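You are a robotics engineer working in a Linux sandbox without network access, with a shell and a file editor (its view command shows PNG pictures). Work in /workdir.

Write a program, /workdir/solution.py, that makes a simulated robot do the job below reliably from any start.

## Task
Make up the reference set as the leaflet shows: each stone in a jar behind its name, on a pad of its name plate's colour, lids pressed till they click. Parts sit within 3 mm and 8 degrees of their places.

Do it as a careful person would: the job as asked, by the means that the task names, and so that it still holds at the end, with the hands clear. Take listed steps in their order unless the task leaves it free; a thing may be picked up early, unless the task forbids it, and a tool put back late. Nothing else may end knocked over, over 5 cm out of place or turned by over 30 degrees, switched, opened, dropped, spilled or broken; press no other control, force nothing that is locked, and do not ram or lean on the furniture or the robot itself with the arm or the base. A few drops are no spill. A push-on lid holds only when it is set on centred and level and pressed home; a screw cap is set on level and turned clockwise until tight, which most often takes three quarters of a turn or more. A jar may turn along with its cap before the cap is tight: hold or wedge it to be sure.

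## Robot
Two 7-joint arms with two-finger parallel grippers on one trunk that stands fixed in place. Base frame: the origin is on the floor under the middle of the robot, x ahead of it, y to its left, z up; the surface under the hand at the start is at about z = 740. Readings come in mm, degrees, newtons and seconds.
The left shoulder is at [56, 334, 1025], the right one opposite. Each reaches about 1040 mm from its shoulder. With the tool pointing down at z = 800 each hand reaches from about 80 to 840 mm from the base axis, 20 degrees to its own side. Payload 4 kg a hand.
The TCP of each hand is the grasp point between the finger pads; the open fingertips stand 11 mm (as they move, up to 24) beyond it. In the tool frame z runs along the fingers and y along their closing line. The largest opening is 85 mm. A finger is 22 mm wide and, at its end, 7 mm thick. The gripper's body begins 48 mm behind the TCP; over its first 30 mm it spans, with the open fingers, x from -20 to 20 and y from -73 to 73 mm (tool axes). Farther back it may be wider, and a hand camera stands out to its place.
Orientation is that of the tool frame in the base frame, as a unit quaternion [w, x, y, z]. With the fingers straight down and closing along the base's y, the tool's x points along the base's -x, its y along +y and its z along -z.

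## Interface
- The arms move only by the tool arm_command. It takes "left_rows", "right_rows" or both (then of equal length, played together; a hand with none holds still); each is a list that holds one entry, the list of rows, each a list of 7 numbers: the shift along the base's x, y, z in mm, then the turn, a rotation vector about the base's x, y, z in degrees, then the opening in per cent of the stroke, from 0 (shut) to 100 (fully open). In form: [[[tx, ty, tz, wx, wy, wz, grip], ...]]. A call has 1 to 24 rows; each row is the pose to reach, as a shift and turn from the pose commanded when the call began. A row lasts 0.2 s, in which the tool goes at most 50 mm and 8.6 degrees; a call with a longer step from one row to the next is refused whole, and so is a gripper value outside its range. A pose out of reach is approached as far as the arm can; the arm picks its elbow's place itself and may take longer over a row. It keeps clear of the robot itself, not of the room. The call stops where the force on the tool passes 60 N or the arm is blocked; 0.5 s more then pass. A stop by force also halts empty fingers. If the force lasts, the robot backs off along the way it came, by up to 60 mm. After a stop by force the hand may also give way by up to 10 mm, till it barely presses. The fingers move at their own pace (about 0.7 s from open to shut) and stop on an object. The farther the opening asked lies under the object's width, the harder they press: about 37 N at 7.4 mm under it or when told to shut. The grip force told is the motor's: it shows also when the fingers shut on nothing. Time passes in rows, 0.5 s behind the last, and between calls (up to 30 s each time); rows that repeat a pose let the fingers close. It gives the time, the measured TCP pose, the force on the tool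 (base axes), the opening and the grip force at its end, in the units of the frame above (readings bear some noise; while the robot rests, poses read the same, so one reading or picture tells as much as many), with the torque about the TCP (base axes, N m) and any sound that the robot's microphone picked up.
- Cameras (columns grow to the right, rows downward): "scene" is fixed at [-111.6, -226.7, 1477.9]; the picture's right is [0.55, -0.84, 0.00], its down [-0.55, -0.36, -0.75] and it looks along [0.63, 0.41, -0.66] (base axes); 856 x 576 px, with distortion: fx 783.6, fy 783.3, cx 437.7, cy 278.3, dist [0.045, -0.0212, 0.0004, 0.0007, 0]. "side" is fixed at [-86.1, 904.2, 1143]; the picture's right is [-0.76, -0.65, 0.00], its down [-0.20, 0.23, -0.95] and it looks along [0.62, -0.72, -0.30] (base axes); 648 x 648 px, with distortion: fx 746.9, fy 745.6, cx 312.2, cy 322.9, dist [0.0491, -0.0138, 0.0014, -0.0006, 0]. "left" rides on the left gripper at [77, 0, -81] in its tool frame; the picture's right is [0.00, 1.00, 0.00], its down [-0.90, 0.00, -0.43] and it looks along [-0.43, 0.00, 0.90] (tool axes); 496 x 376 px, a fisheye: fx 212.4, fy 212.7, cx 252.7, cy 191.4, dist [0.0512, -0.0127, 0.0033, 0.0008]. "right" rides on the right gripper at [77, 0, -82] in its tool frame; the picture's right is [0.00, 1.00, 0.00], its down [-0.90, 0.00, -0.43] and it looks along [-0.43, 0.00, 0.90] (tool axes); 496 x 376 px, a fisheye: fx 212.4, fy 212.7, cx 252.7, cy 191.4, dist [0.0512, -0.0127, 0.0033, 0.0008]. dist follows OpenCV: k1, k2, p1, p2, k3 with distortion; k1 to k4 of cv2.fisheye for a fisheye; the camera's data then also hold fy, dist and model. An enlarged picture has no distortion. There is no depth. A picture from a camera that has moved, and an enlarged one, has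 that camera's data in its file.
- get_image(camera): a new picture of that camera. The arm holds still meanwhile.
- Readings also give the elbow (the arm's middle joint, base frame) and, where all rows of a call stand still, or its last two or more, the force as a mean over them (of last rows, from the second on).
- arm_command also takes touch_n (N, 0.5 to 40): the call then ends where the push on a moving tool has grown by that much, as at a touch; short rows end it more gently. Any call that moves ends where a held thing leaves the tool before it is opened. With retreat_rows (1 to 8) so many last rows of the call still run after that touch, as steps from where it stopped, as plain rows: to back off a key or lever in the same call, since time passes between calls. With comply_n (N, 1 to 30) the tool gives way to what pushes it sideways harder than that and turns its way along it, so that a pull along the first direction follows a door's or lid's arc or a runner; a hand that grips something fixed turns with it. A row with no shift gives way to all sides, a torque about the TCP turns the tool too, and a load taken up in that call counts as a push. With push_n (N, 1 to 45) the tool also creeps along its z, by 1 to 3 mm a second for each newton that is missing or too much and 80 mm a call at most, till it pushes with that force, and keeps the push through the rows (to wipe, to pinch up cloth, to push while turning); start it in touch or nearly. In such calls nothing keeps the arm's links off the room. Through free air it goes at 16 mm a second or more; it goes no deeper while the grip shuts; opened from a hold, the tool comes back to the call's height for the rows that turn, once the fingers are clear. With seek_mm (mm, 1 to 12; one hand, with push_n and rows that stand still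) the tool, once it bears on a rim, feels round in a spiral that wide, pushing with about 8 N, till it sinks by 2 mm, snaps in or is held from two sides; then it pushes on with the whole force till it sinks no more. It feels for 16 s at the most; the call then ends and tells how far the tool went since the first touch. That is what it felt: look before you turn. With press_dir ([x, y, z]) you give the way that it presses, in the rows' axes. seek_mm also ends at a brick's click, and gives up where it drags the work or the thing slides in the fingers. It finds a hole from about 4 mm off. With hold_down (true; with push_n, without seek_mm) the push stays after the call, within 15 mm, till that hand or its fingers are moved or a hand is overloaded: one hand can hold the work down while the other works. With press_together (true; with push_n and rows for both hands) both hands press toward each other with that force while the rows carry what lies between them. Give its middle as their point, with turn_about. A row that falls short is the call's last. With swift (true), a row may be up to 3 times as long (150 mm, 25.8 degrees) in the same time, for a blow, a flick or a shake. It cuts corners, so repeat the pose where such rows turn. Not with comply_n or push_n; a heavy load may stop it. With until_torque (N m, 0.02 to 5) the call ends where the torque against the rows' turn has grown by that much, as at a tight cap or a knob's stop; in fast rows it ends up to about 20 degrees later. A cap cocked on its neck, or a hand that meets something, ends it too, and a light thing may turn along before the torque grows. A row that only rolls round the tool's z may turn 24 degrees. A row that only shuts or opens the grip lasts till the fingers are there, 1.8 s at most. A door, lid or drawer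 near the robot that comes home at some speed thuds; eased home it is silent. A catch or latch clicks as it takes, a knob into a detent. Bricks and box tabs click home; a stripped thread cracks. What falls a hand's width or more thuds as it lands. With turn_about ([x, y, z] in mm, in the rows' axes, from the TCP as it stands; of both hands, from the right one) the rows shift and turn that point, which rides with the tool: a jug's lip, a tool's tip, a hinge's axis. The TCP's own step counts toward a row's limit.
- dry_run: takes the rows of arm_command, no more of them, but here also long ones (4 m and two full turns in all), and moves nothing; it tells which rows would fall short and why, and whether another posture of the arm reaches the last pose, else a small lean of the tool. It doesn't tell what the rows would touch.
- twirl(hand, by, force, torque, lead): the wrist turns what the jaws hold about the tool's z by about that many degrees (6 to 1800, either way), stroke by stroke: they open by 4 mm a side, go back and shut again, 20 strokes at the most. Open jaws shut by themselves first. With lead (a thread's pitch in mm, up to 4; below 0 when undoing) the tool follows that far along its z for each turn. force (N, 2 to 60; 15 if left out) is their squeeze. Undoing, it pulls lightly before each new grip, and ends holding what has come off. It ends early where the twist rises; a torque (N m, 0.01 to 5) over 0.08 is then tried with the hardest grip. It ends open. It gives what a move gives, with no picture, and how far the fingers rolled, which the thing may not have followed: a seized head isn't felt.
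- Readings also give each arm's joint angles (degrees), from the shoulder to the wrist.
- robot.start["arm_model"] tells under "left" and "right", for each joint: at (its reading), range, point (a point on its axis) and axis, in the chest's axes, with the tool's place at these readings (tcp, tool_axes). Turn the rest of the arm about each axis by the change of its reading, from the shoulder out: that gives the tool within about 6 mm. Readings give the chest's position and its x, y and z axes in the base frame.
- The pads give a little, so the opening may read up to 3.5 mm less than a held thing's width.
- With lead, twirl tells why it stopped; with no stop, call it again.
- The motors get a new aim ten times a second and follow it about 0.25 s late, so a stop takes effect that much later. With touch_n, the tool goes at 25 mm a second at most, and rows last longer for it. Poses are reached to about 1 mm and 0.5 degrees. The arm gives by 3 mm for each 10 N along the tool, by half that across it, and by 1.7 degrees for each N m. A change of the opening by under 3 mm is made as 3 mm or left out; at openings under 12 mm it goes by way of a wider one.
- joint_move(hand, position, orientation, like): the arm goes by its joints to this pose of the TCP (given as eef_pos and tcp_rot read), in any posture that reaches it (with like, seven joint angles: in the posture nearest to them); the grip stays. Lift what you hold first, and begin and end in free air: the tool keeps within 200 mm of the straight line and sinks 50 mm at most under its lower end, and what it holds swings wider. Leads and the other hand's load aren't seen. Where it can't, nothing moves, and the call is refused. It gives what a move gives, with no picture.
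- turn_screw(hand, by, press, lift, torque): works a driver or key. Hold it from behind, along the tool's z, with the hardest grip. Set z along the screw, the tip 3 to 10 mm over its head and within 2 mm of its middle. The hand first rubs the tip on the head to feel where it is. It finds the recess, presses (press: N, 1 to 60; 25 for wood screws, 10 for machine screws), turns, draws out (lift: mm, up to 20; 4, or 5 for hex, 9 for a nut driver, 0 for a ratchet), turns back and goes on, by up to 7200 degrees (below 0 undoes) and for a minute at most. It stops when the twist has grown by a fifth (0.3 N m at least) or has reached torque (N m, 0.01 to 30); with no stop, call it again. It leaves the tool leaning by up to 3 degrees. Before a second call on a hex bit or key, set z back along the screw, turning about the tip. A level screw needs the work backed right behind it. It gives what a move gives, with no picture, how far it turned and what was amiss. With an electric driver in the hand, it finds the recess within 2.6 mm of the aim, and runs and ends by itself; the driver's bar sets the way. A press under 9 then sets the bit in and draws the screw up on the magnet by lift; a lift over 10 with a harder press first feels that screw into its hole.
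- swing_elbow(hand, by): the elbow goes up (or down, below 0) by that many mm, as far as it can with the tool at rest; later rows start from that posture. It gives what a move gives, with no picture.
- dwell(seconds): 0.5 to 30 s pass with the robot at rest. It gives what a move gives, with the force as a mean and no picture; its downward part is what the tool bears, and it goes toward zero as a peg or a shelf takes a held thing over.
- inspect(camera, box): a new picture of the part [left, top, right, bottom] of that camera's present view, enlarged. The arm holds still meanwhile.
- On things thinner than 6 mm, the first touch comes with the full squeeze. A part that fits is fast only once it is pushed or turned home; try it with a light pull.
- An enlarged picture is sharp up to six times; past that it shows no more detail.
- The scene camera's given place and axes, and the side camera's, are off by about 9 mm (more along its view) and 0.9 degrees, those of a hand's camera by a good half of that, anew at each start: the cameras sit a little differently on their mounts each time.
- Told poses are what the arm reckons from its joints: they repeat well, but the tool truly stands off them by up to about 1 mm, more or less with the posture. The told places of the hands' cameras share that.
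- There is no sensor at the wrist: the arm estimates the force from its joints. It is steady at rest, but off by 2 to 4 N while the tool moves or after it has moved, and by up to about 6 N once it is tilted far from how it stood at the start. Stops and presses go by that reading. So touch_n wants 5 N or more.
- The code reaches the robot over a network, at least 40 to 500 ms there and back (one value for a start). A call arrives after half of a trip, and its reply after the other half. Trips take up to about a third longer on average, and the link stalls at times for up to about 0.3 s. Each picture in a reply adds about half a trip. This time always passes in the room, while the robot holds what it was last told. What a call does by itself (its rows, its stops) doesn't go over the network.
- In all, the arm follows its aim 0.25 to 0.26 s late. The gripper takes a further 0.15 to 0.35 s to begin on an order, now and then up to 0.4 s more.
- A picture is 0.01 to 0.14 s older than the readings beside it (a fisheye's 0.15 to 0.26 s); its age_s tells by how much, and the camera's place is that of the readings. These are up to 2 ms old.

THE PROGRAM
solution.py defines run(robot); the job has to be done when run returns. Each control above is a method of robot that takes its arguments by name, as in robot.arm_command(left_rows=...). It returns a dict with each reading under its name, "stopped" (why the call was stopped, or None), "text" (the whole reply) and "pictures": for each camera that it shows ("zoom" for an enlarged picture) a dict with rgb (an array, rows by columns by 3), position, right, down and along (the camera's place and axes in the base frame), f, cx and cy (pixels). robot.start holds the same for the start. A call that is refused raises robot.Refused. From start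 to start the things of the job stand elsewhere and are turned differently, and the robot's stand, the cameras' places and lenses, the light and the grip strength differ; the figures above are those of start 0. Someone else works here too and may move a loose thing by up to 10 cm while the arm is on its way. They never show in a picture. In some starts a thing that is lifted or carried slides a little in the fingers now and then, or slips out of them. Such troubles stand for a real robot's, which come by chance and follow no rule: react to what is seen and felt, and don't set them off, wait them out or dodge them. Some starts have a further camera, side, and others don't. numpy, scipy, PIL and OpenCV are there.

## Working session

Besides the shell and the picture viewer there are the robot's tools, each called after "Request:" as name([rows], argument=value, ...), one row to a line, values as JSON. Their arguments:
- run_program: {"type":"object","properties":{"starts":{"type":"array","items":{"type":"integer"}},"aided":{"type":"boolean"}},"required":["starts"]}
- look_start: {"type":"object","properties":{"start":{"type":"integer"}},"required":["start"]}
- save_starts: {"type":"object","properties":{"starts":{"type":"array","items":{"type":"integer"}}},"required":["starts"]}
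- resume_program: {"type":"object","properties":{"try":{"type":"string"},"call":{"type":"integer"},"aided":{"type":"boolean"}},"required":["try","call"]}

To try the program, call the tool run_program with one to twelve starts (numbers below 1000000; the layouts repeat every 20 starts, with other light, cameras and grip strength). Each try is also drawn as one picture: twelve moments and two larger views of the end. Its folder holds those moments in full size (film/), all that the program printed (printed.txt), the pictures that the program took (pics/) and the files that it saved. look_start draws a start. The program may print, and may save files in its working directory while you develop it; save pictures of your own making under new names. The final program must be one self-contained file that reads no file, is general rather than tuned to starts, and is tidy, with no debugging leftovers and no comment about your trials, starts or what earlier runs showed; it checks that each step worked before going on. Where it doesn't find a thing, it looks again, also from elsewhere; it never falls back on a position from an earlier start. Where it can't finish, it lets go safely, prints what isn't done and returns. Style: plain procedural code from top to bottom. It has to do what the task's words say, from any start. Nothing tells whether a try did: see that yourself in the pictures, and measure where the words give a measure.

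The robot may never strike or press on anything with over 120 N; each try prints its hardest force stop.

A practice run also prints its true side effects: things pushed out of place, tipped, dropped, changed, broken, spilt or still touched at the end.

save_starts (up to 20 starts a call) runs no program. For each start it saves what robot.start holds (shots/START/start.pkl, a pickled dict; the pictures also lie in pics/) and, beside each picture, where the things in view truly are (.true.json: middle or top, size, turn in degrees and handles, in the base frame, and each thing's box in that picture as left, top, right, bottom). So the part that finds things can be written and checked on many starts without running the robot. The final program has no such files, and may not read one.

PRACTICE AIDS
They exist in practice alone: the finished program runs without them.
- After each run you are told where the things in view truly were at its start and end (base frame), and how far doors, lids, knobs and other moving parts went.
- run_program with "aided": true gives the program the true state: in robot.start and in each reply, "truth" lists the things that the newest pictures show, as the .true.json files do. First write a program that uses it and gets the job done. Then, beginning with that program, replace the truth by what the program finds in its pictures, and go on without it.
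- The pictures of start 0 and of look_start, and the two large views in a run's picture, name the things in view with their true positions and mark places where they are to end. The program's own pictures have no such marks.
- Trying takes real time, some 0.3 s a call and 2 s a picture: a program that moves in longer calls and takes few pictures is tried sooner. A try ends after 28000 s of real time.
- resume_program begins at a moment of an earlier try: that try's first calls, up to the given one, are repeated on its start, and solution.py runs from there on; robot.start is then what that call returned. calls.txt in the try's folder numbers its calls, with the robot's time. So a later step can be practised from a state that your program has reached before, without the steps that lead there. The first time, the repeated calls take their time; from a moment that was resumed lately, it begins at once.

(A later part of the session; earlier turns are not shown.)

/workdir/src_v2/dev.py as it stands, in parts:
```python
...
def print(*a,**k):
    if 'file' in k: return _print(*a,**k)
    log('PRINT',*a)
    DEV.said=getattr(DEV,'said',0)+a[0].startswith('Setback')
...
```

Request:
run_program(starts=[200,221,242,263,284,305,326,347,368,389])

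```text
start 200: the program ran to its end; ended at 734 s after 501 calls; force stops 0; side effects: none; picture: runs/040_start200/film.png
truly, at the start (base frame, mm): jar holder middle [422.0, 216.0, 752.0], turned -122.0 degrees; gem jar middle [441.0, 442.0, 751.0], turned -95.0 degrees; jar pad middle [577.0, 219.0, 751.0], turned 5.0 degrees; jade stone middle [525.0, -60.0, 746.0], turned -58.0 degrees; gem jar middle [470.0, 544.0, 751.0], turned -93.0 degrees; jar pad middle [615.0, 357.0, 751.0], turned -90.0 degrees; amber stone middle [584.0, 145.0, 746.0], turned 90.0 degrees; gem jar middle [514.0, 413.0, 751.0], turned -88.0 degrees; jar pad middle [640.0, 138.0, 751.0], turned -22.0 degrees; lapis stone middle [430.0, 38.0, 745.0], turned -47.0 degrees; gem jar middle [577.0, 540.0, 751.0], turned -103.0 degrees; jar pad middle [573.0, 298.0, 751.0], turned -121.0 degrees; agate stone middle [470.0, -31.0, 746.0], turned 6.0 degrees; jar lid middle [400.0, -41.0, 752.0], turned -128.0 degrees; jar lid middle [680.0, -113.0, 752.0], turned -65.0 degrees; jar lid middle [588.0, -79.0, 752.0], turned -84.0 degrees
truly, at the end (base frame, mm): jar holder middle [422.0, 216.0, 752.0], turned -122.0 degrees; gem jar middle [449.0, 238.0, 767.0], turned -117.0 degrees; jar pad middle [483.0, 295.0, 771.0], turned 154.0 degrees; jade stone middle [484.0, 295.0, 784.0], turned -121.0 degrees; gem jar middle [414.0, 183.0, 767.0], turned 95.0 degrees; jar pad middle [380.0, 126.0, 771.0], turned -96.0 degrees; amber stone middle [449.0, 239.0, 784.0], turned 58.0 degrees; gem jar middle [483.0, 295.0, 767.0], turned -111.0 degrees; jar pad middle [415.0, 183.0, 771.0], turned -176.0 degrees; lapis stone middle [414.0, 183.0, 783.0], turned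 133.0 degrees; gem jar middle [379.0, 127.0, 767.0], turned 85.0 degrees; jar pad middle [448.0, 238.0, 771.0], turned -136.0 degrees; agate stone middle [379.0, 126.0, 784.0], turned -121.0 degrees; jar lid middle [414.0, 183.0, 784.0], turned -180.0 degrees; jar lid middle [449.0, 238.0, 784.0], turned 13.0 degrees; jar lid middle [379.0, 127.0, 784.0], turned -85.0 degrees
JADE: done
AMBER: done
LAPIS: done
AGATE: done

start 221: the program ran to its end; ended at 715 s after 491 calls; force stops 0; side effects: none; picture: runs/040_start221/film.png
truly, at the start (base frame, mm): jar holder middle [494.0, 128.0, 752.0], turned 159.0 degrees; gem jar middle [456.0, 316.0, 751.0], turned -118.0 degrees; jar pad middle [599.0, 284.0, 751.0], turned -92.0 degrees; jade stone middle [633.0, -81.0, 746.0], turned -156.0 degrees; gem jar middle [549.0, 378.0, 751.0], turned -112.0 degrees; jar pad middle [681.0, 273.0, 751.0], turned 16.0 degrees; amber stone middle [424.0, -10.0, 746.0], turned -76.0 degrees; gem jar middle [624.0, 385.0, 751.0], turned -117.0 degrees; jar pad middle [698.0, 84.0, 751.0], turned -105.0 degrees; lapis stone middle [623.0, -38.0, 745.0], turned 151.0 degrees; gem jar middle [573.0, 501.0, 751.0], turned -97.0 degrees; jar pad middle [700.0, 139.0, 751.0], turned 15.0 degrees; agate stone middle [485.0, -40.0, 746.0], turned 38.0 degrees; jar lid middle [477.0, -155.0, 752.0], turned -113.0 degrees; jar lid middle [605.0, -163.0, 752.0], turned -75.0 degrees; jar lid middle [717.0, -100.0, 752.0], turned -110.0 degrees
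truly, at the end (base frame, mm): jar holder middle [494.0, 128.0, 752.0], turned 159.0 degrees; gem jar middle [582.0, 83.0, 767.0], turned 80.0 degrees; jar pad middle [459.0, 130.0, 771.0], turned 107.0 degrees; jade stone middle [582.0, 83.0, 784.0], turned 160.0 degrees; gem jar middle [521.0, 107.0, 767.0], turned -2.0 degrees; jar pad middle [398.0, 155.0, 771.0], turned 18.0 degrees; amber stone middle [521.0, 108.0, 784.0], turned -23.0 degrees; gem jar middle [459.0, 130.0, 767.0], turned 52.0 degrees; jar pad middle [582.0, 83.0, 771.0], turned -94.0 degrees; lapis stone middle [459.0, 130.0, 783.0], turned -164.0 degrees; gem jar middle [398.0, 155.0, 767.0], turned -99.0 degrees; jar pad middle [521.0, 108.0, 771.0], turned 123.0 degrees; agate stone middle [397.0, 154.0, 784.0], turned -21.0 degrees; jar lid middle [398.0, 155.0, 784.0], turned -114.0 degrees; jar lid middle [521.0, 107.0, 784.0], turned -106.0 degrees; jar lid middle [459.0, 130.0, 784.0], turned 179.0 degrees
JADE: done
AMBER: done
LAPIS: done
AGATE: done

start 242: the program ran to its end; ended at 644 s after 487 calls; force stops 0; side effects: none; picture: runs/040_start242/film.png
truly, at the start (base frame, mm): jar holder middle [529.0, 70.0, 752.0], turned -85.0 degrees; gem jar middle [491.0, 278.0, 751.0], turned -69.0 degrees; jar pad middle [623.0, 115.0, 751.0], turned 49.0 degrees; jade stone middle [536.0, -213.0, 746.0], turned -120.0 degrees; gem jar middle [393.0, 288.0, 751.0], turned -92.0 degrees; jar pad middle [644.0, 171.0, 751.0], turned -102.0 degrees; amber stone middle [533.0, -158.0, 746.0], turned -82.0 degrees; gem jar middle [579.0, 277.0, 751.0], turned 147.0 degrees; jar pad middle [642.0, -52.0, 751.0], turned -99.0 degrees; lapis stone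 middle [430.0, -35.0, 745.0], turned -14.0 degrees; gem jar middle [544.0, 371.0, 751.0], turned -126.0 degrees; jar pad middle [621.0, 57.0, 751.0], turned -92.0 degrees; agate stone middle [561.0, -121.0, 746.0], turned 6.0 degrees; jar lid middle [420.0, -118.0, 752.0], turned -113.0 degrees; jar lid middle [575.0, -289.0, 752.0], turned -109.0 degrees; jar lid middle [622.0, -198.0, 752.0], turned -79.0 degrees
truly, at the end (base frame, mm): jar holder middle [529.0, 70.0, 752.0], turned -85.0 degrees; gem jar middle [531.0, 169.0, 767.0], turned -64.0 degrees; jar pad middle [531.0, 168.0, 771.0], turned 34.0 degrees; jade stone middle [530.0, 168.0, 784.0], turned -85.0 degrees; gem jar middle [548.0, -28.0, 767.0], turned -87.0 degrees; jar pad middle [536.0, 103.0, 771.0], turned -100.0 degrees; amber stone middle [536.0, 102.0, 784.0], turned -84.0 degrees; gem jar middle [536.0, 103.0, 767.0], turned 162.0 degrees; jar pad middle [542.0, 38.0, 771.0], turned 148.0 degrees; lapis stone middle [544.0, 39.0, 783.0], turned 40.0 degrees; gem jar middle [543.0, 38.0, 767.0], turned -131.0 degrees; jar pad middle [548.0, -28.0, 771.0], turned -120.0 degrees; agate stone middle [549.0, -28.0, 784.0], turned -85.0 degrees; jar lid middle [548.0, -28.0, 784.0], turned -107.0 degrees; jar lid middle [536.0, 103.0, 784.0], turned -104.0 degrees; jar lid middle [531.0, 169.0, 784.0], turned -34.0 degrees
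JADE: done
AMBER: done
LAPIS: done
AGATE: done

start 263: the program ran to its end; ended at 870 s after 528 calls; force stops 0; side effects: none; picture: runs/040_start263/film.png
truly, at the start (base frame, mm): jar holder middle [631.0, 209.0, 752.0], turned -90.0 degrees; gem jar middle [498.0, 328.0, 751.0], turned -64.0 degrees; jar pad middle [712.0, 290.0, 751.0], turned 101.0 degrees; jade stone middle [691.0, 24.0, 746.0], turned -119.0 degrees; gem jar middle [523.0, 496.0, 751.0], turned -111.0 degrees; jar pad middle [709.0, 405.0, 751.0], turned -77.0 degrees; amber stone middle [525.0, 178.0, 746.0], turned -75.0 degrees; gem jar middle [642.0, 434.0, 751.0], turned 152.0 degrees; jar pad middle [725.0, 148.0, 751.0], turned -91.0 degrees; lapis stone middle [648.0, -3.0, 745.0], turned -38.0 degrees; gem jar middle [727.0, 536.0, 751.0], turned -86.0 degrees; jar pad middle [720.0, 215.0, 751.0], turned -56.0 degrees; agate stone middle [528.0, 5.0, 746.0], turned -6.0 degrees; jar lid middle [472.0, 9.0, 752.0], turned -88.0 degrees; jar lid middle [606.0, -76.0, 752.0], turned 96.0 degrees; jar lid middle [715.0, -58.0, 752.0], turned -65.0 degrees
truly, at the end (base frame, mm): jar holder middle [631.0, 209.0, 752.0], turned -90.0 degrees; gem jar middle [641.0, 242.0, 767.0], turned -53.0 degrees; jar pad middle [641.0, 175.0, 771.0], turned 78.0 degrees; jade stone middle [641.0, 308.0, 784.0], turned -90.0 degrees; gem jar middle [641.0, 175.0, 767.0], turned -111.0 degrees; jar pad middle [640.0, 110.0, 771.0], turned -169.0 degrees; amber stone middle [640.0, 243.0, 784.0], turned -90.0 degrees; gem jar middle [641.0, 308.0, 767.0], turned 153.0 degrees; jar pad middle [641.0, 307.0, 771.0], turned 78.0 degrees; lapis stone middle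 [642.0, 175.0, 783.0], turned -131.0 degrees; gem jar middle [641.0, 110.0, 767.0], turned 34.0 degrees; jar pad middle [640.0, 242.0, 771.0], turned -58.0 degrees; agate stone middle [640.0, 110.0, 784.0], turned 90.0 degrees; jar lid middle [641.0, 308.0, 784.0], turned -127.0 degrees; jar lid middle [641.0, 242.0, 784.0], turned 86.0 degrees; jar lid middle [641.0, 110.0, 784.0], turned -86.0 degrees
Setback: the lid is not where it was seen
JADE: done
AMBER: done
LAPIS: done
AGATE: done

start 284: the program ran to its end; ended at 781 s after 499 calls; force stops 0; side effects: none; picture: runs/040_start284/film.png
truly, at the start (base frame, mm): jar holder middle [460.0, 191.0, 752.0], turned 13.0 degrees; gem jar middle [510.0, 338.0, 751.0], turned -82.0 degrees; jar pad middle [645.0, 162.0, 751.0], turned -175.0 degrees; jade stone middle [638.0, -80.0, 746.0], turned -113.0 degrees; gem jar middle [465.0, 441.0, 751.0], turned -72.0 degrees; jar pad middle [650.0, 268.0, 751.0], turned -33.0 degrees; amber stone middle [508.0, 52.0, 746.0], turned -66.0 degrees; gem jar middle [662.0, 342.0, 751.0], turned -74.0 degrees; jar pad middle [675.0, 21.0, 751.0], turned 25.0 degrees; lapis stone middle [465.0, -51.0, 745.0], turned -56.0 degrees; gem jar middle [656.0, 444.0, 751.0], turned -114.0 degrees; jar pad middle [675.0, 89.0, 751.0], turned -101.0 degrees; agate stone middle [594.0, -36.0, 746.0], turned 18.0 degrees; jar lid middle [494.0, -174.0, 752.0], turned -81.0 degrees; jar lid middle [617.0, -204.0, 752.0], turned -73.0 degrees; jar lid middle [695.0, -160.0, 752.0], turned -102.0 degrees
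truly, at the end (base frame, mm): jar holder middle [461.0, 191.0, 752.0], turned 13.0 degrees; gem jar middle [362.0, 179.0, 767.0], turned 21.0 degrees; jar pad middle [362.0, 179.0, 771.0], turned -70.0 degrees; jade stone middle [362.0, 179.0, 784.0], turned 13.0 degrees; gem jar middle [427.0, 194.0, 767.0], turned -60.0 degrees; jar pad middle [427.0, 194.0, 771.0], turned -27.0 degrees; amber stone middle [426.0, 194.0, 784.0], turned 13.0 degrees; gem jar middle [491.0, 209.0, 767.0], turned -171.0 degrees; jar pad middle [490.0, 209.0, 771.0], turned -53.0 degrees; lapis stone middle [491.0, 210.0, 783.0], turned 174.0 degrees; gem jar middle [555.0, 223.0, 767.0], turned -112.0 degrees; jar pad middle [556.0, 223.0, 771.0], turned -106.0 degrees; agate stone middle [555.0, 223.0, 784.0], turned 13.0 degrees; jar lid middle [555.0, 223.0, 784.0], turned -69.0 degrees; jar lid middle [362.0, 179.0, 784.0], turned 120.0 degrees; jar lid middle [427.0, 194.0, 784.0], turned -109.0 degrees
JADE: done
AMBER: done
LAPIS: done
AGATE: done

start 305: the program ran to its end; ended at 2328 s after 1397 calls; force stops 0; side effects: ref lapis on the floor; picture: runs/040_start305/film.png
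truly, at the start (base frame, mm): jar holder middle [483.0, 92.0, 752.0], turned 167.0 degrees; gem jar middle [554.0, 257.0, 751.0], turned 22.0 degrees; jar pad middle [617.0, 245.0, 751.0], turned -90.0 degrees; jade stone middle [624.0, -145.0, 746.0], turned -89.0 degrees; gem jar middle [476.0, 350.0, 751.0], turned -90.0 degrees; jar pad middle [679.0, 187.0, 751.0], turned -99.0 degrees; amber stone middle [580.0, -46.0, 746.0], turned -57.0 degrees; gem jar middle [558.0, 343.0, 751.0], turned 177.0 degrees; jar pad middle [671.0, 29.0, 751.0], turned -100.0 degrees; lapis stone middle [582.0, -94.0, 745.0], turned -28.0 degrees; gem jar middle [678.0, 401.0, 751.0], turned -87.0 degrees; jar pad middle [669.0, 85.0, 751.0], turned 154.0 degrees; agate stone middle [535.0, -20.0, 746.0], turned -27.0 degrees; jar lid middle [474.0, -114.0, 752.0], turned -91.0 degrees; jar lid middle [556.0, -244.0, 752.0], turned -81.0 degrees; jar lid middle [699.0, -133.0, 752.0], turned -111.0 degrees
truly, at the end (base frame, mm): jar holder middle [483.0, 92.0, 752.0], turned 167.0 degrees; gem jar middle [578.0, 59.0, 767.0], turned -20.0 degrees; jar pad middle [577.0, 59.0, 771.0], turned 55.0 degrees; jade stone middle [578.0, 59.0, 784.0], turned -13.0 degrees; gem jar middle [449.0, 90.0, 767.0], turned 98.0 degrees; jar pad middle [385.0, 104.0, 771.0], turned -102.0 degrees; amber stone middle [514.0, 75.0, 784.0], turned -12.0 degrees; gem jar middle [513.0, 74.0, 767.0], turned 144.0 degrees; jar pad middle [449.0, 90.0, 771.0], turned 47.0 degrees; lapis stone middle [1023.0, -264.0, 10.0], turned 106.0 degrees; gem jar middle [385.0, 104.0, 767.0], turned -94.0 degrees; jar pad middle [513.0, 75.0, 771.0], turned 69.0 degrees; agate stone middle [384.0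, 104.0, 784.0], turned -13.0 degrees; jar lid middle [474.0, -114.0, 752.0], turned -91.0 degrees; jar lid middle [556.0, -244.0, 752.0], turned -81.0 degrees; jar lid middle [699.0, -133.0, 752.0], turned -111.0 degrees
Setback: the right hand was stopped: stopped in row 9 (right hand): the held thing left the tool; the commanded pose is now the measured one
Setback: no lapis is in sight and in reach
Setback: no lapis is in sight and in reach
Setback: no lapis is in sight and in reach
Setback: no lapis is in sight and in reach
Setback: no lapis is in sight and in reach
Setback: no lapis is in sight and in reach
Setback: no lapis is in sight and in reach
Setback: no lapis is in sight and in reach
Setback: no lapis is in sight and in reach
Setback: no lapis is in sight and in reach
Setback: no lapis is in sight and in reach
Setback: no lapis is in sight and in reach
Setback: no lapis is in sight and in reach
JADE: not done, lacks lid
AMBER: not done, lacks lid
LAPIS: not done, lacks lapis, lid
AGATE: not done, lacks lid

start 326: the program ran to its end; ended at 654 s after 482 calls; force stops 0; side effects: none; picture: runs/040_start326/film.png
truly, at the start (base frame, mm): jar holder middle [380.0, 147.0, 752.0], turned -85.0 degrees; gem jar middle [535.0, 216.0, 751.0], turned -105.0 degrees; jar pad middle [615.0, 191.0, 751.0], turned -108.0 degrees; jade stone middle [624.0, -56.0, 746.0], turned 73.0 degrees; gem jar middle [358.0, 360.0, 751.0], turned -111.0 degrees; jar pad middle [659.0, 283.0, 751.0], turned -86.0 degrees; amber stone middle [368.0, -39.0, 746.0], turned -100.0 degrees; gem jar middle [568.0, 319.0, 751.0], turned -175.0 degrees; jar pad middle [628.0, 44.0, 751.0], turned -78.0 degrees; lapis stone middle [483.0, 43.0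, 745.0], turned -77.0 degrees; gem jar middle [533.0, 399.0, 751.0], turned -81.0 degrees; jar pad middle [536.0, 110.0, 751.0], turned -147.0 degrees; agate stone middle [435.0, -73.0, 746.0], turned 10.0 degrees; jar lid middle [493.0, -204.0, 752.0], turned -87.0 degrees; jar lid middle [626.0, -199.0, 752.0], turned -87.0 degrees; jar lid middle [609.0, -134.0, 752.0], turned -91.0 degrees
truly, at the end (base frame, mm): jar holder middle [380.0, 147.0, 752.0], turned -85.0 degrees; gem jar middle [387.0, 180.0, 767.0], turned -91.0 degrees; jar pad middle [383.0, 246.0, 771.0], turned -114.0 degrees; jade stone middle [383.0, 245.0, 784.0], turned 94.0 degrees; gem jar middle [382.0, 246.0, 767.0], turned -107.0 degrees; jar pad middle [387.0, 180.0, 771.0], turned -78.0 degrees; amber stone middle [387.0, 181.0, 784.0], turned -85.0 degrees; gem jar middle [393.0, 114.0, 767.0], turned -170.0 degrees; jar pad middle [393.0, 114.0, 771.0], turned -117.0 degrees; lapis stone middle [393.0, 114.0, 783.0], turned 178.0 degrees; gem jar middle [399.0, 48.0, 767.0], turned -86.0 degrees; jar pad middle [399.0, 48.0, 771.0], turned -140.0 degrees; agate stone middle [398.0, 49.0, 784.0], turned 95.0 degrees; jar lid middle [399.0, 48.0, 784.0], turned -82.0 degrees; jar lid middle [382.0, 246.0, 784.0], turned -12.0 degrees; jar lid middle [387.0, 180.0, 784.0], turned -136.0 degrees
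JADE: done
AMBER: done
LAPIS: done
AGATE: done

start 347: the program ran to its end; ended at 837 s after 498 calls; force stops 0; side effects: none; picture: runs/040_start347/film.png
truly, at the start (base frame, mm): jar holder middle [373.0, 182.0, 752.0], turned -171.0 degrees; gem jar middle [393.0, 343.0, 751.0], turned -108.0 degrees; jar pad middle [581.0, 135.0, 751.0], turned -120.0 degrees; jade stone middle [616.0, -36.0, 746.0], turned -107.0 degrees; gem jar middle [472.0, 383.0, 751.0], turned -77.0 degrees; jar pad middle [553.0, 245.0, 751.0], turned -86.0 degrees; amber stone middle [442.0, 77.0, 746.0], turned -46.0 degrees; gem jar middle [581.0, 330.0, 751.0], turned -87.0 degrees; jar pad middle [632.0, 78.0, 751.0], turned -76.0 degrees; lapis stone middle [470.0, 2.0, 745.0], turned -9.0 degrees; gem jar middle [561.0, 394.0, 751.0], turned -82.0 degrees; jar pad middle [610.0, 197.0, 751.0], turned -47.0 degrees; agate stone middle [349.0, -15.0, 746.0], turned 12.0 degrees; jar lid middle [483.0, -195.0, 752.0], turned -87.0 degrees; jar lid middle [570.0, -244.0, 752.0], turned -109.0 degrees; jar lid middle [656.0, -150.0, 752.0], turned -60.0 degrees
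truly, at the end (base frame, mm): jar holder middle [373.0, 182.0, 752.0], turned -171.0 degrees; gem jar middle [472.0, 188.0, 767.0], turned -149.0 degrees; jar pad middle [472.0, 188.0, 771.0], turned -124.0 degrees; jade stone middle [473.0, 188.0, 784.0], turned -171.0 degrees; gem jar middle [408.0, 177.0, 767.0], turned -108.0 degrees; jar pad middle [407.0, 176.0, 771.0], turned -101.0 degrees; amber stone middle [408.0, 176.0, 784.0], turned -172.0 degrees; gem jar middle [343.0, 168.0, 767.0], turned 82.0 degrees; jar pad middle [343.0, 168.0, 771.0], turned 127.0 degrees; lapis stone middle [342.0, 167.0, 783.0], turned -146.0 degrees; gem jar middle [277.0, 157.0, 767.0], turned -94.0 degrees; jar pad middle [277.0, 158.0, 771.0], turned -62.0 degrees; agate stone middle [277.0, 157.0, 784.0], turned 9.0 degrees; jar lid middle [277.0, 157.0, 784.0], turned -88.0 degrees; jar lid middle [408.0, 177.0, 784.0], turned -110.0 degrees; jar lid middle [472.0, 188.0, 784.0], turned -41.0 degrees
JADE: done
AMBER: done
LAPIS: done
AGATE: done

start 368: the program ran to its end; ended at 780 s after 488 calls; force stops 0; side effects: none; picture: runs/040_start368/film.png
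truly, at the start (base frame, mm): jar holder middle [468.0, 127.0, 752.0], turned 56.0 degrees; gem jar middle [407.0, 313.0, 751.0], turned -84.0 degrees; jar pad middle [617.0, 158.0, 751.0], turned -94.0 degrees; jade stone middle [434.0, -74.0, 746.0], turned -110.0 degrees; gem jar middle [495.0, 339.0, 751.0], turned -56.0 degrees; jar pad middle [621.0, 241.0, 751.0], turned -98.0 degrees; amber stone middle [508.0, -96.0, 746.0], turned -87.0 degrees; gem jar middle [588.0, 316.0, 751.0], turned -102.0 degrees; jar pad middle [624.0, 47.0, 751.0], turned -82.0 degrees; lapis stone middle [556.0, -73.0, 745.0], turned -56.0 degrees; gem jar middle [679.0, 423.0, 751.0], turned -106.0 degrees; jar pad middle [627.0, 103.0, 751.0], turned -88.0 degrees; agate stone middle [378.0, -106.0, 746.0], turned 6.0 degrees; jar lid middle [448.0, -258.0, 752.0], turned -151.0 degrees; jar lid middle [595.0, -207.0, 752.0], turned -72.0 degrees; jar lid middle [627.0, -117.0, 752.0], turned -87.0 degrees
truly, at the end (base frame, mm): jar holder middle [468.0, 127.0, 752.0], turned 56.0 degrees; gem jar middle [405.0, 50.0, 767.0], turned 63.0 degrees; jar pad middle [406.0, 50.0, 771.0], turned -5.0 degrees; jade stone middle [405.0, 50.0, 784.0], turned -123.0 degrees; gem jar middle [442.0, 105.0, 767.0], turned -49.0 degrees; jar pad middle [442.0, 105.0, 771.0], turned -100.0 degrees; amber stone middle [441.0, 105.0, 784.0], turned -124.0 degrees; gem jar middle [478.0, 159.0, 767.0], turned 155.0 degrees; jar pad middle [478.0, 159.0, 771.0], turned 155.0 degrees; lapis stone middle [478.0, 159.0, 783.0], turned -8.0 degrees; gem jar middle [514.0, 214.0, 767.0], turned -111.0 degrees; jar pad middle [514.0, 214.0, 771.0], turned -91.0 degrees; agate stone middle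 [514.0, 215.0, 784.0], turned -124.0 degrees; jar lid middle [514.0, 214.0, 784.0], turned 5.0 degrees; jar lid middle [442.0, 105.0, 784.0], turned -76.0 degrees; jar lid middle [405.0, 50.0, 784.0], turned 129.0 degrees
JADE: done
AMBER: done
LAPIS: done
AGATE: done

start 389: the program ran to its end; ended at 893 s after 590 calls; force stops 0; side effects: none; picture: runs/040_start389/film.png
truly, at the start (base frame, mm): jar holder middle [490.0, 65.0, 752.0], turned -103.0 degrees; gem jar middle [464.0, 269.0, 751.0], turned -96.0 degrees; jar pad middle [632.0, 112.0, 751.0], turned -77.0 degrees; jade stone middle [555.0, -190.0, 746.0], turned 160.0 degrees; gem jar middle [395.0, 356.0, 751.0], turned -116.0 degrees; jar pad middle [633.0, 210.0, 751.0], turned -84.0 degrees; amber stone middle [459.0, -115.0, 746.0], turned -109.0 degrees; gem jar middle [583.0, 272.0, 751.0], turned -104.0 degrees; jar pad middle [618.0, 2.0, 751.0], turned -93.0 degrees; lapis stone middle [542.0, -112.0, 745.0], turned -22.0 degrees; gem jar middle [506.0, 352.0, 751.0], turned -62.0 degrees; jar pad middle [603.0, 55.0, 751.0], turned -79.0 degrees; agate stone middle [401.0, -135.0, 746.0], turned -20.0 degrees; jar lid middle [424.0, -207.0, 752.0], turned -77.0 degrees; jar lid middle [495.0, -287.0, 752.0], turned -156.0 degrees; jar lid middle [723.0, -142.0, 752.0], turned -97.0 degrees
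truly, at the end (base frame, mm): jar holder middle [490.0, 65.0, 752.0], turned -104.0 degrees; gem jar middle [523.0, 158.0, 767.0], turned -110.0 degrees; jar pad middle [523.0, 159.0, 771.0], turned -174.0 degrees; jade stone middle [523.0, 159.0, 784.0], turned 76.0 degrees; gem jar middle [477.0, -33.0, 767.0], turned -119.0 degrees; jar pad middle [507.0, 95.0, 771.0], turned -88.0 degrees; amber stone middle [508.0, 96.0, 784.0], turned -103.0 degrees; gem jar middle [507.0, 95.0, 767.0], turned -97.0 degrees; jar pad middle [493.0, 31.0, 771.0], turned 124.0 degrees; lapis stone middle [493.0, 31.0, 783.0], turned -118.0 degrees; gem jar middle [493.0, 31.0, 767.0], turned -63.0 degrees; jar pad middle [476.0, -34.0, 771.0], turned -116.0 degrees; agate stone middle [476.0, -34.0, 784.0], turned 76.0 degrees; jar lid middle [477.0, -33.0, 784.0], turned -80.0 degrees; jar lid middle [507.0, 95.0, 784.0], turned -60.0 degrees; jar lid middle [493.0, 31.0, 784.0], turned -164.0 degrees
Setback: the left hand was stopped: stopped in row 4 (left hand): the held thing left the tool; the commanded pose is now the measured one
Setback: the fingers did not get a steady hold of the white pad
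Setback: the fingers did not get a steady hold of the black pad
JADE: done
AMBER: done
LAPIS: done
AGATE: done
```

View /workdir/runs/040_start305/film.png

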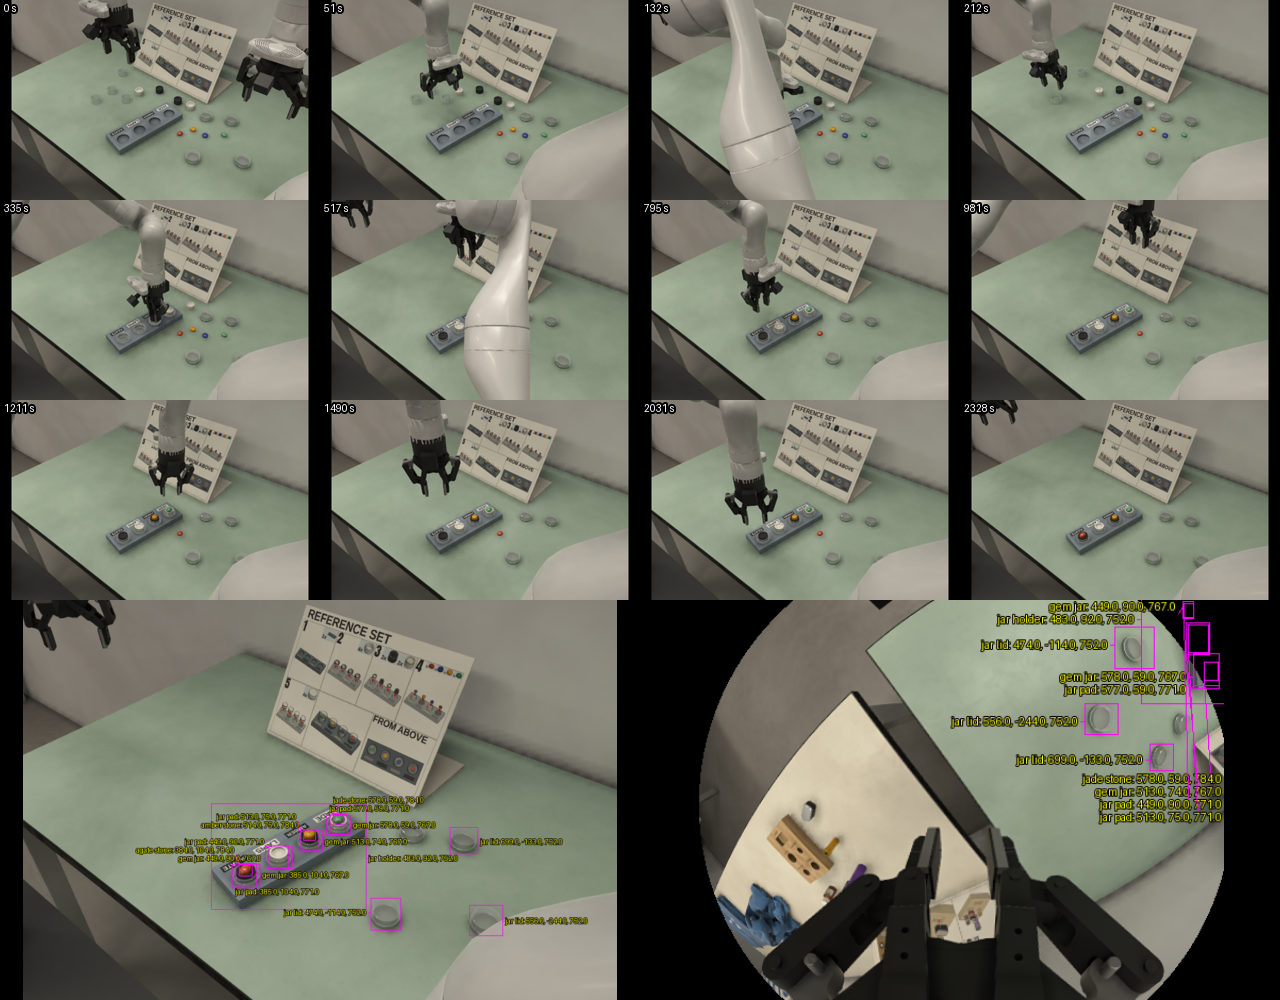

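```bash
cd /workdir/runs/040_start305; ls pics | wc -l; ls pics | sed -n '1,4p'; ls film; awk '{print}' calls.txt | sed -n '318,345p' | cut -c1-120; grep -v -E "s (arm_command|inspect)$" calls.txt | head -20
```

```text
1094
000_left.json
000_left.png
000_right.json
000_right.png
00_0s.png
01_51s.png
02_132s.png
03_212s.png
04_335s.png
05_517s.png
06_795s.png
07_981s.png
08_1211s.png
09_1490s.png
10_2031s.png
11_2328s.png
318 491.0 s arm_command
319 492.9 s arm_command
320 494.3 s arm_command
321 495.8 s arm_command
322 498.4 s arm_command
323 499.8 s arm_command
324 501.5 s arm_command
325 502.8 s arm_command
326 504.5 s arm_command
327 506.0 s arm_command
328 506.2 s inspect
329 508.4 s arm_command
330 510.2 s arm_command
331 510.4 s inspect
332 510.8 s inspect
333 514.4 s arm_command
334 514.6 s inspect
335 515.0 s inspect
336 517.2 s arm_command
337 521.4 s arm_command
338 524.9 s arm_command
339 526.6 s arm_command
340 526.8 s inspect
341 528.7 s arm_command
342 528.9 s inspect
343 530.8 s arm_command
344 531.0 s inspect
345 533.3 s arm_command
5 11.8 s joint_move
54 89.5 s joint_move
347 538.5 s joint_move
375 592.2 s joint_move
507 811.2 s joint_move
535 863.4 s joint_move
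667 1082.5 s joint_move
695 1136.3 s joint_move
827 1355.5 s joint_move
855 1408.0 s joint_move
987 1626.4 s joint_move
1015 1680.1 s joint_move
1147 1899.0 s joint_move
1175 1951.5 s joint_move
1307 2170.8 s joint_move
1335 2224.8 s joint_move
1397 2327.6 s joint_move
```

```bash
cd /workdir/runs/040_start305; ls pics | grep png | awk -F_ '$1>=310 && $1<=335' | tr '\n' ' '; sed -n '306,330p' calls.txt | tr '\n' ';'; cat > /workdir/solution.py <<'E'
def run(robot):
    s=robot.start
    print(s['time'], s['right_eef_pos'], s['right_finger_gap'], s.get('stopped'))
    for i in range(8):
        r=robot.get_image(camera='scene')
        print(r['time'],[(t['centre'],t['tilt']) for t in r.get('truth',[]) if 'lapis' in t['name']])
E
```

```text
310_zoom.png 312_zoom.png 319_zoom.png 323_zoom.png 327_zoom.png 328_zoom.png 331_zoom.png 334_zoom.png 306 475.3 s arm_command;307 476.6 s arm_command;308 478.2 s arm_command;309 478.4 s inspect;310 478.8 s inspect;311 480.7 s arm_command;312 482.9 s arm_command;313 483.1 s inspect;314 485.1 s arm_command;315 486.8 s arm_command;316 487.0 s inspect;317 488.7 s arm_command;318 491.0 s arm_command;319 492.9 s arm_command;320 494.3 s arm_command;321 495.8 s arm_command;322 498.4 s arm_command;323 499.8 s arm_command;324 501.5 s arm_command;325 502.8 s arm_command;326 504.5 s arm_command;327 506.0 s arm_command;328 506.2 s inspect;329 508.4 s arm_command;330 510.2 s arm_command;
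```

Request:
resume_program(try="040_start305", call=324, aided=true)

```text
start 305: the program crashed; ended at 502 s after 1 calls; force stops 0; side effects: ref lapis on the floor; picture: runs/041_start305/film.png
truly, at the start (base frame, mm): jar holder middle [483.0, 92.0, 752.0], turned 167.0 degrees; gem jar middle [554.0, 257.0, 751.0], turned 22.0 degrees; jar pad middle [617.0, 245.0, 751.0], turned -90.0 degrees; jade stone middle [624.0, -145.0, 746.0], turned -89.0 degrees; gem jar middle [476.0, 350.0, 751.0], turned -90.0 degrees; jar pad middle [679.0, 187.0, 751.0], turned -99.0 degrees; amber stone middle [580.0, -46.0, 746.0], turned -57.0 degrees; gem jar middle [558.0, 343.0, 751.0], turned 177.0 degrees; jar pad middle [671.0, 29.0, 751.0], turned -100.0 degrees; lapis stone middle [582.0, -94.0, 745.0], turned -28.0 degrees; gem jar middle [678.0, 401.0, 751.0], turned -87.0 degrees; jar pad middle [669.0, 85.0, 751.0], turned 154.0 degrees; agate stone middle [535.0, -20.0, 746.0], turned -27.0 degrees; jar lid middle [474.0, -114.0, 752.0], turned -91.0 degrees; jar lid middle [556.0, -244.0, 752.0], turned -81.0 degrees; jar lid middle [699.0, -133.0, 752.0], turned -111.0 degrees
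truly, at the end (base frame, mm): jar holder middle [483.0, 92.0, 752.0], turned 167.0 degrees; gem jar middle [578.0, 59.0, 767.0], turned -20.0 degrees; jar pad middle [577.0, 59.0, 771.0], turned 55.0 degrees; jade stone middle [578.0, 59.0, 784.0], turned -13.0 degrees; gem jar middle [449.0, 90.0, 767.0], turned 98.0 degrees; jar pad middle [385.0, 104.0, 771.0], turned -103.0 degrees; amber stone middle [514.0, 75.0, 784.0], turned -12.0 degrees; gem jar middle [513.0, 74.0, 767.0], turned 144.0 degrees; jar pad middle [449.0, 90.0, 771.0], turned 47.0 degrees; lapis stone middle [843.0, -602.0, 10.0], turned -139.0 degrees; gem jar middle [385.0, 104.0, 767.0], turned -94.0 degrees; jar pad middle [513.0, 75.0, 771.0], turned 69.0 degrees; agate stone middle [536.0, -20.0, 746.0], turned -27.0 degrees; jar lid middle [474.0, -114.0, 752.0], turned -91.0 degrees; jar lid middle [556.0, -244.0, 752.0], turned -81.0 degrees; jar lid middle [699.0, -133.0, 752.0], turned -111.0 degrees
501.5 [515.4, -2.6, 827.4] 27.6 None
Traceback (most recent call last):
  File "solution.py", line 6, in run
    print(r['time'],[(t['centre'],t['tilt']) for t in r.get('truth',[]) if 'lapis' in t['name']])
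          ~^^^^^^^^
KeyError: 'time'
```

```bash
cat > /workdir/solution.py <<'E'
def run(robot):
    s=robot.start
    print(s['time'], s['right_eef_pos'], s['right_tcp_rot'], s['right_finger_gap'], s['right_finger_force'], s.get('stopped'))
    print([l for l in s['text'].split('\n') if 'heard' in l])
    print([(t['centre'],t['tilt']) for t in s.get('truth',[]) if 'lapis' in t['name']])
    for i in range(3):
        r=robot.get_image(camera='scene')
        print([(t['centre'],t['tilt']) for t in r.get('truth',[]) if 'lapis' in t['name']])
E
```

```text
(no output)
```

Request:
resume_program(try="040_start305", call=322, aided=true)

```text
start 305: the program ran to its end; ended at 500 s after 3 calls; force stops 0; side effects: ref lapis on the floor; picture: runs/042_start305/film.png
truly, at the start (base frame, mm): jar holder middle [483.0, 92.0, 752.0], turned 167.0 degrees; gem jar middle [554.0, 257.0, 751.0], turned 22.0 degrees; jar pad middle [617.0, 245.0, 751.0], turned -90.0 degrees; jade stone middle [624.0, -145.0, 746.0], turned -89.0 degrees; gem jar middle [476.0, 350.0, 751.0], turned -90.0 degrees; jar pad middle [679.0, 187.0, 751.0], turned -99.0 degrees; amber stone middle [580.0, -46.0, 746.0], turned -57.0 degrees; gem jar middle [558.0, 343.0, 751.0], turned 177.0 degrees; jar pad middle [671.0, 29.0, 751.0], turned -100.0 degrees; lapis stone middle [582.0, -94.0, 745.0], turned -28.0 degrees; gem jar middle [678.0, 401.0, 751.0], turned -87.0 degrees; jar pad middle [669.0, 85.0, 751.0], turned 154.0 degrees; agate stone middle [535.0, -20.0, 746.0], turned -27.0 degrees; jar lid middle [474.0, -114.0, 752.0], turned -91.0 degrees; jar lid middle [556.0, -244.0, 752.0], turned -81.0 degrees; jar lid middle [699.0, -133.0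, 752.0], turned -111.0 degrees
truly, at the end (base frame, mm): jar holder middle [483.0, 92.0, 752.0], turned 167.0 degrees; gem jar middle [578.0, 59.0, 767.0], turned -20.0 degrees; jar pad middle [577.0, 59.0, 771.0], turned 55.0 degrees; jade stone middle [578.0, 59.0, 784.0], turned -13.0 degrees; gem jar middle [449.0, 90.0, 767.0], turned 98.0 degrees; jar pad middle [385.0, 104.0, 771.0], turned -103.0 degrees; amber stone middle [514.0, 75.0, 784.0], turned -12.0 degrees; gem jar middle [513.0, 74.0, 767.0], turned 144.0 degrees; jar pad middle [449.0, 90.0, 771.0], turned 47.0 degrees; lapis stone middle [358.0, -298.0, 750.0], turned -74.0 degrees; gem jar middle [385.0, 104.0, 767.0], turned -94.0 degrees; jar pad middle [513.0, 75.0, 771.0], turned 69.0 degrees; agate stone middle [536.0, -20.0, 746.0], turned -27.0 degrees; jar lid middle [474.0, -114.0, 752.0], turned -91.0 degrees; jar lid middle [556.0, -244.0, 752.0], turned -81.0 degrees; jar lid middle [699.0, -133.0, 752.0], turned -111.0 degrees
498.4 [515.4, -2.7, 827.6] [-0.001, 0.62, 0.785, -0.001] 15.6 0.0 stopped in row 9 (right hand): the held thing left the tool; the commanded pose is now the measured one
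[]
[([310.0, -19.0, 750.0], 102)]
[([300.0, -78.0, 750.0], 88)]
[([321.0, -165.0, 750.0], 90)]
[([344.0, -249.0, 750.0], 90)]
```

```bash
cd /workdir; cp final_v2.py solution.py; cmp solution.py runs/040_start200/solution.py && echo same
```

```text
same
```

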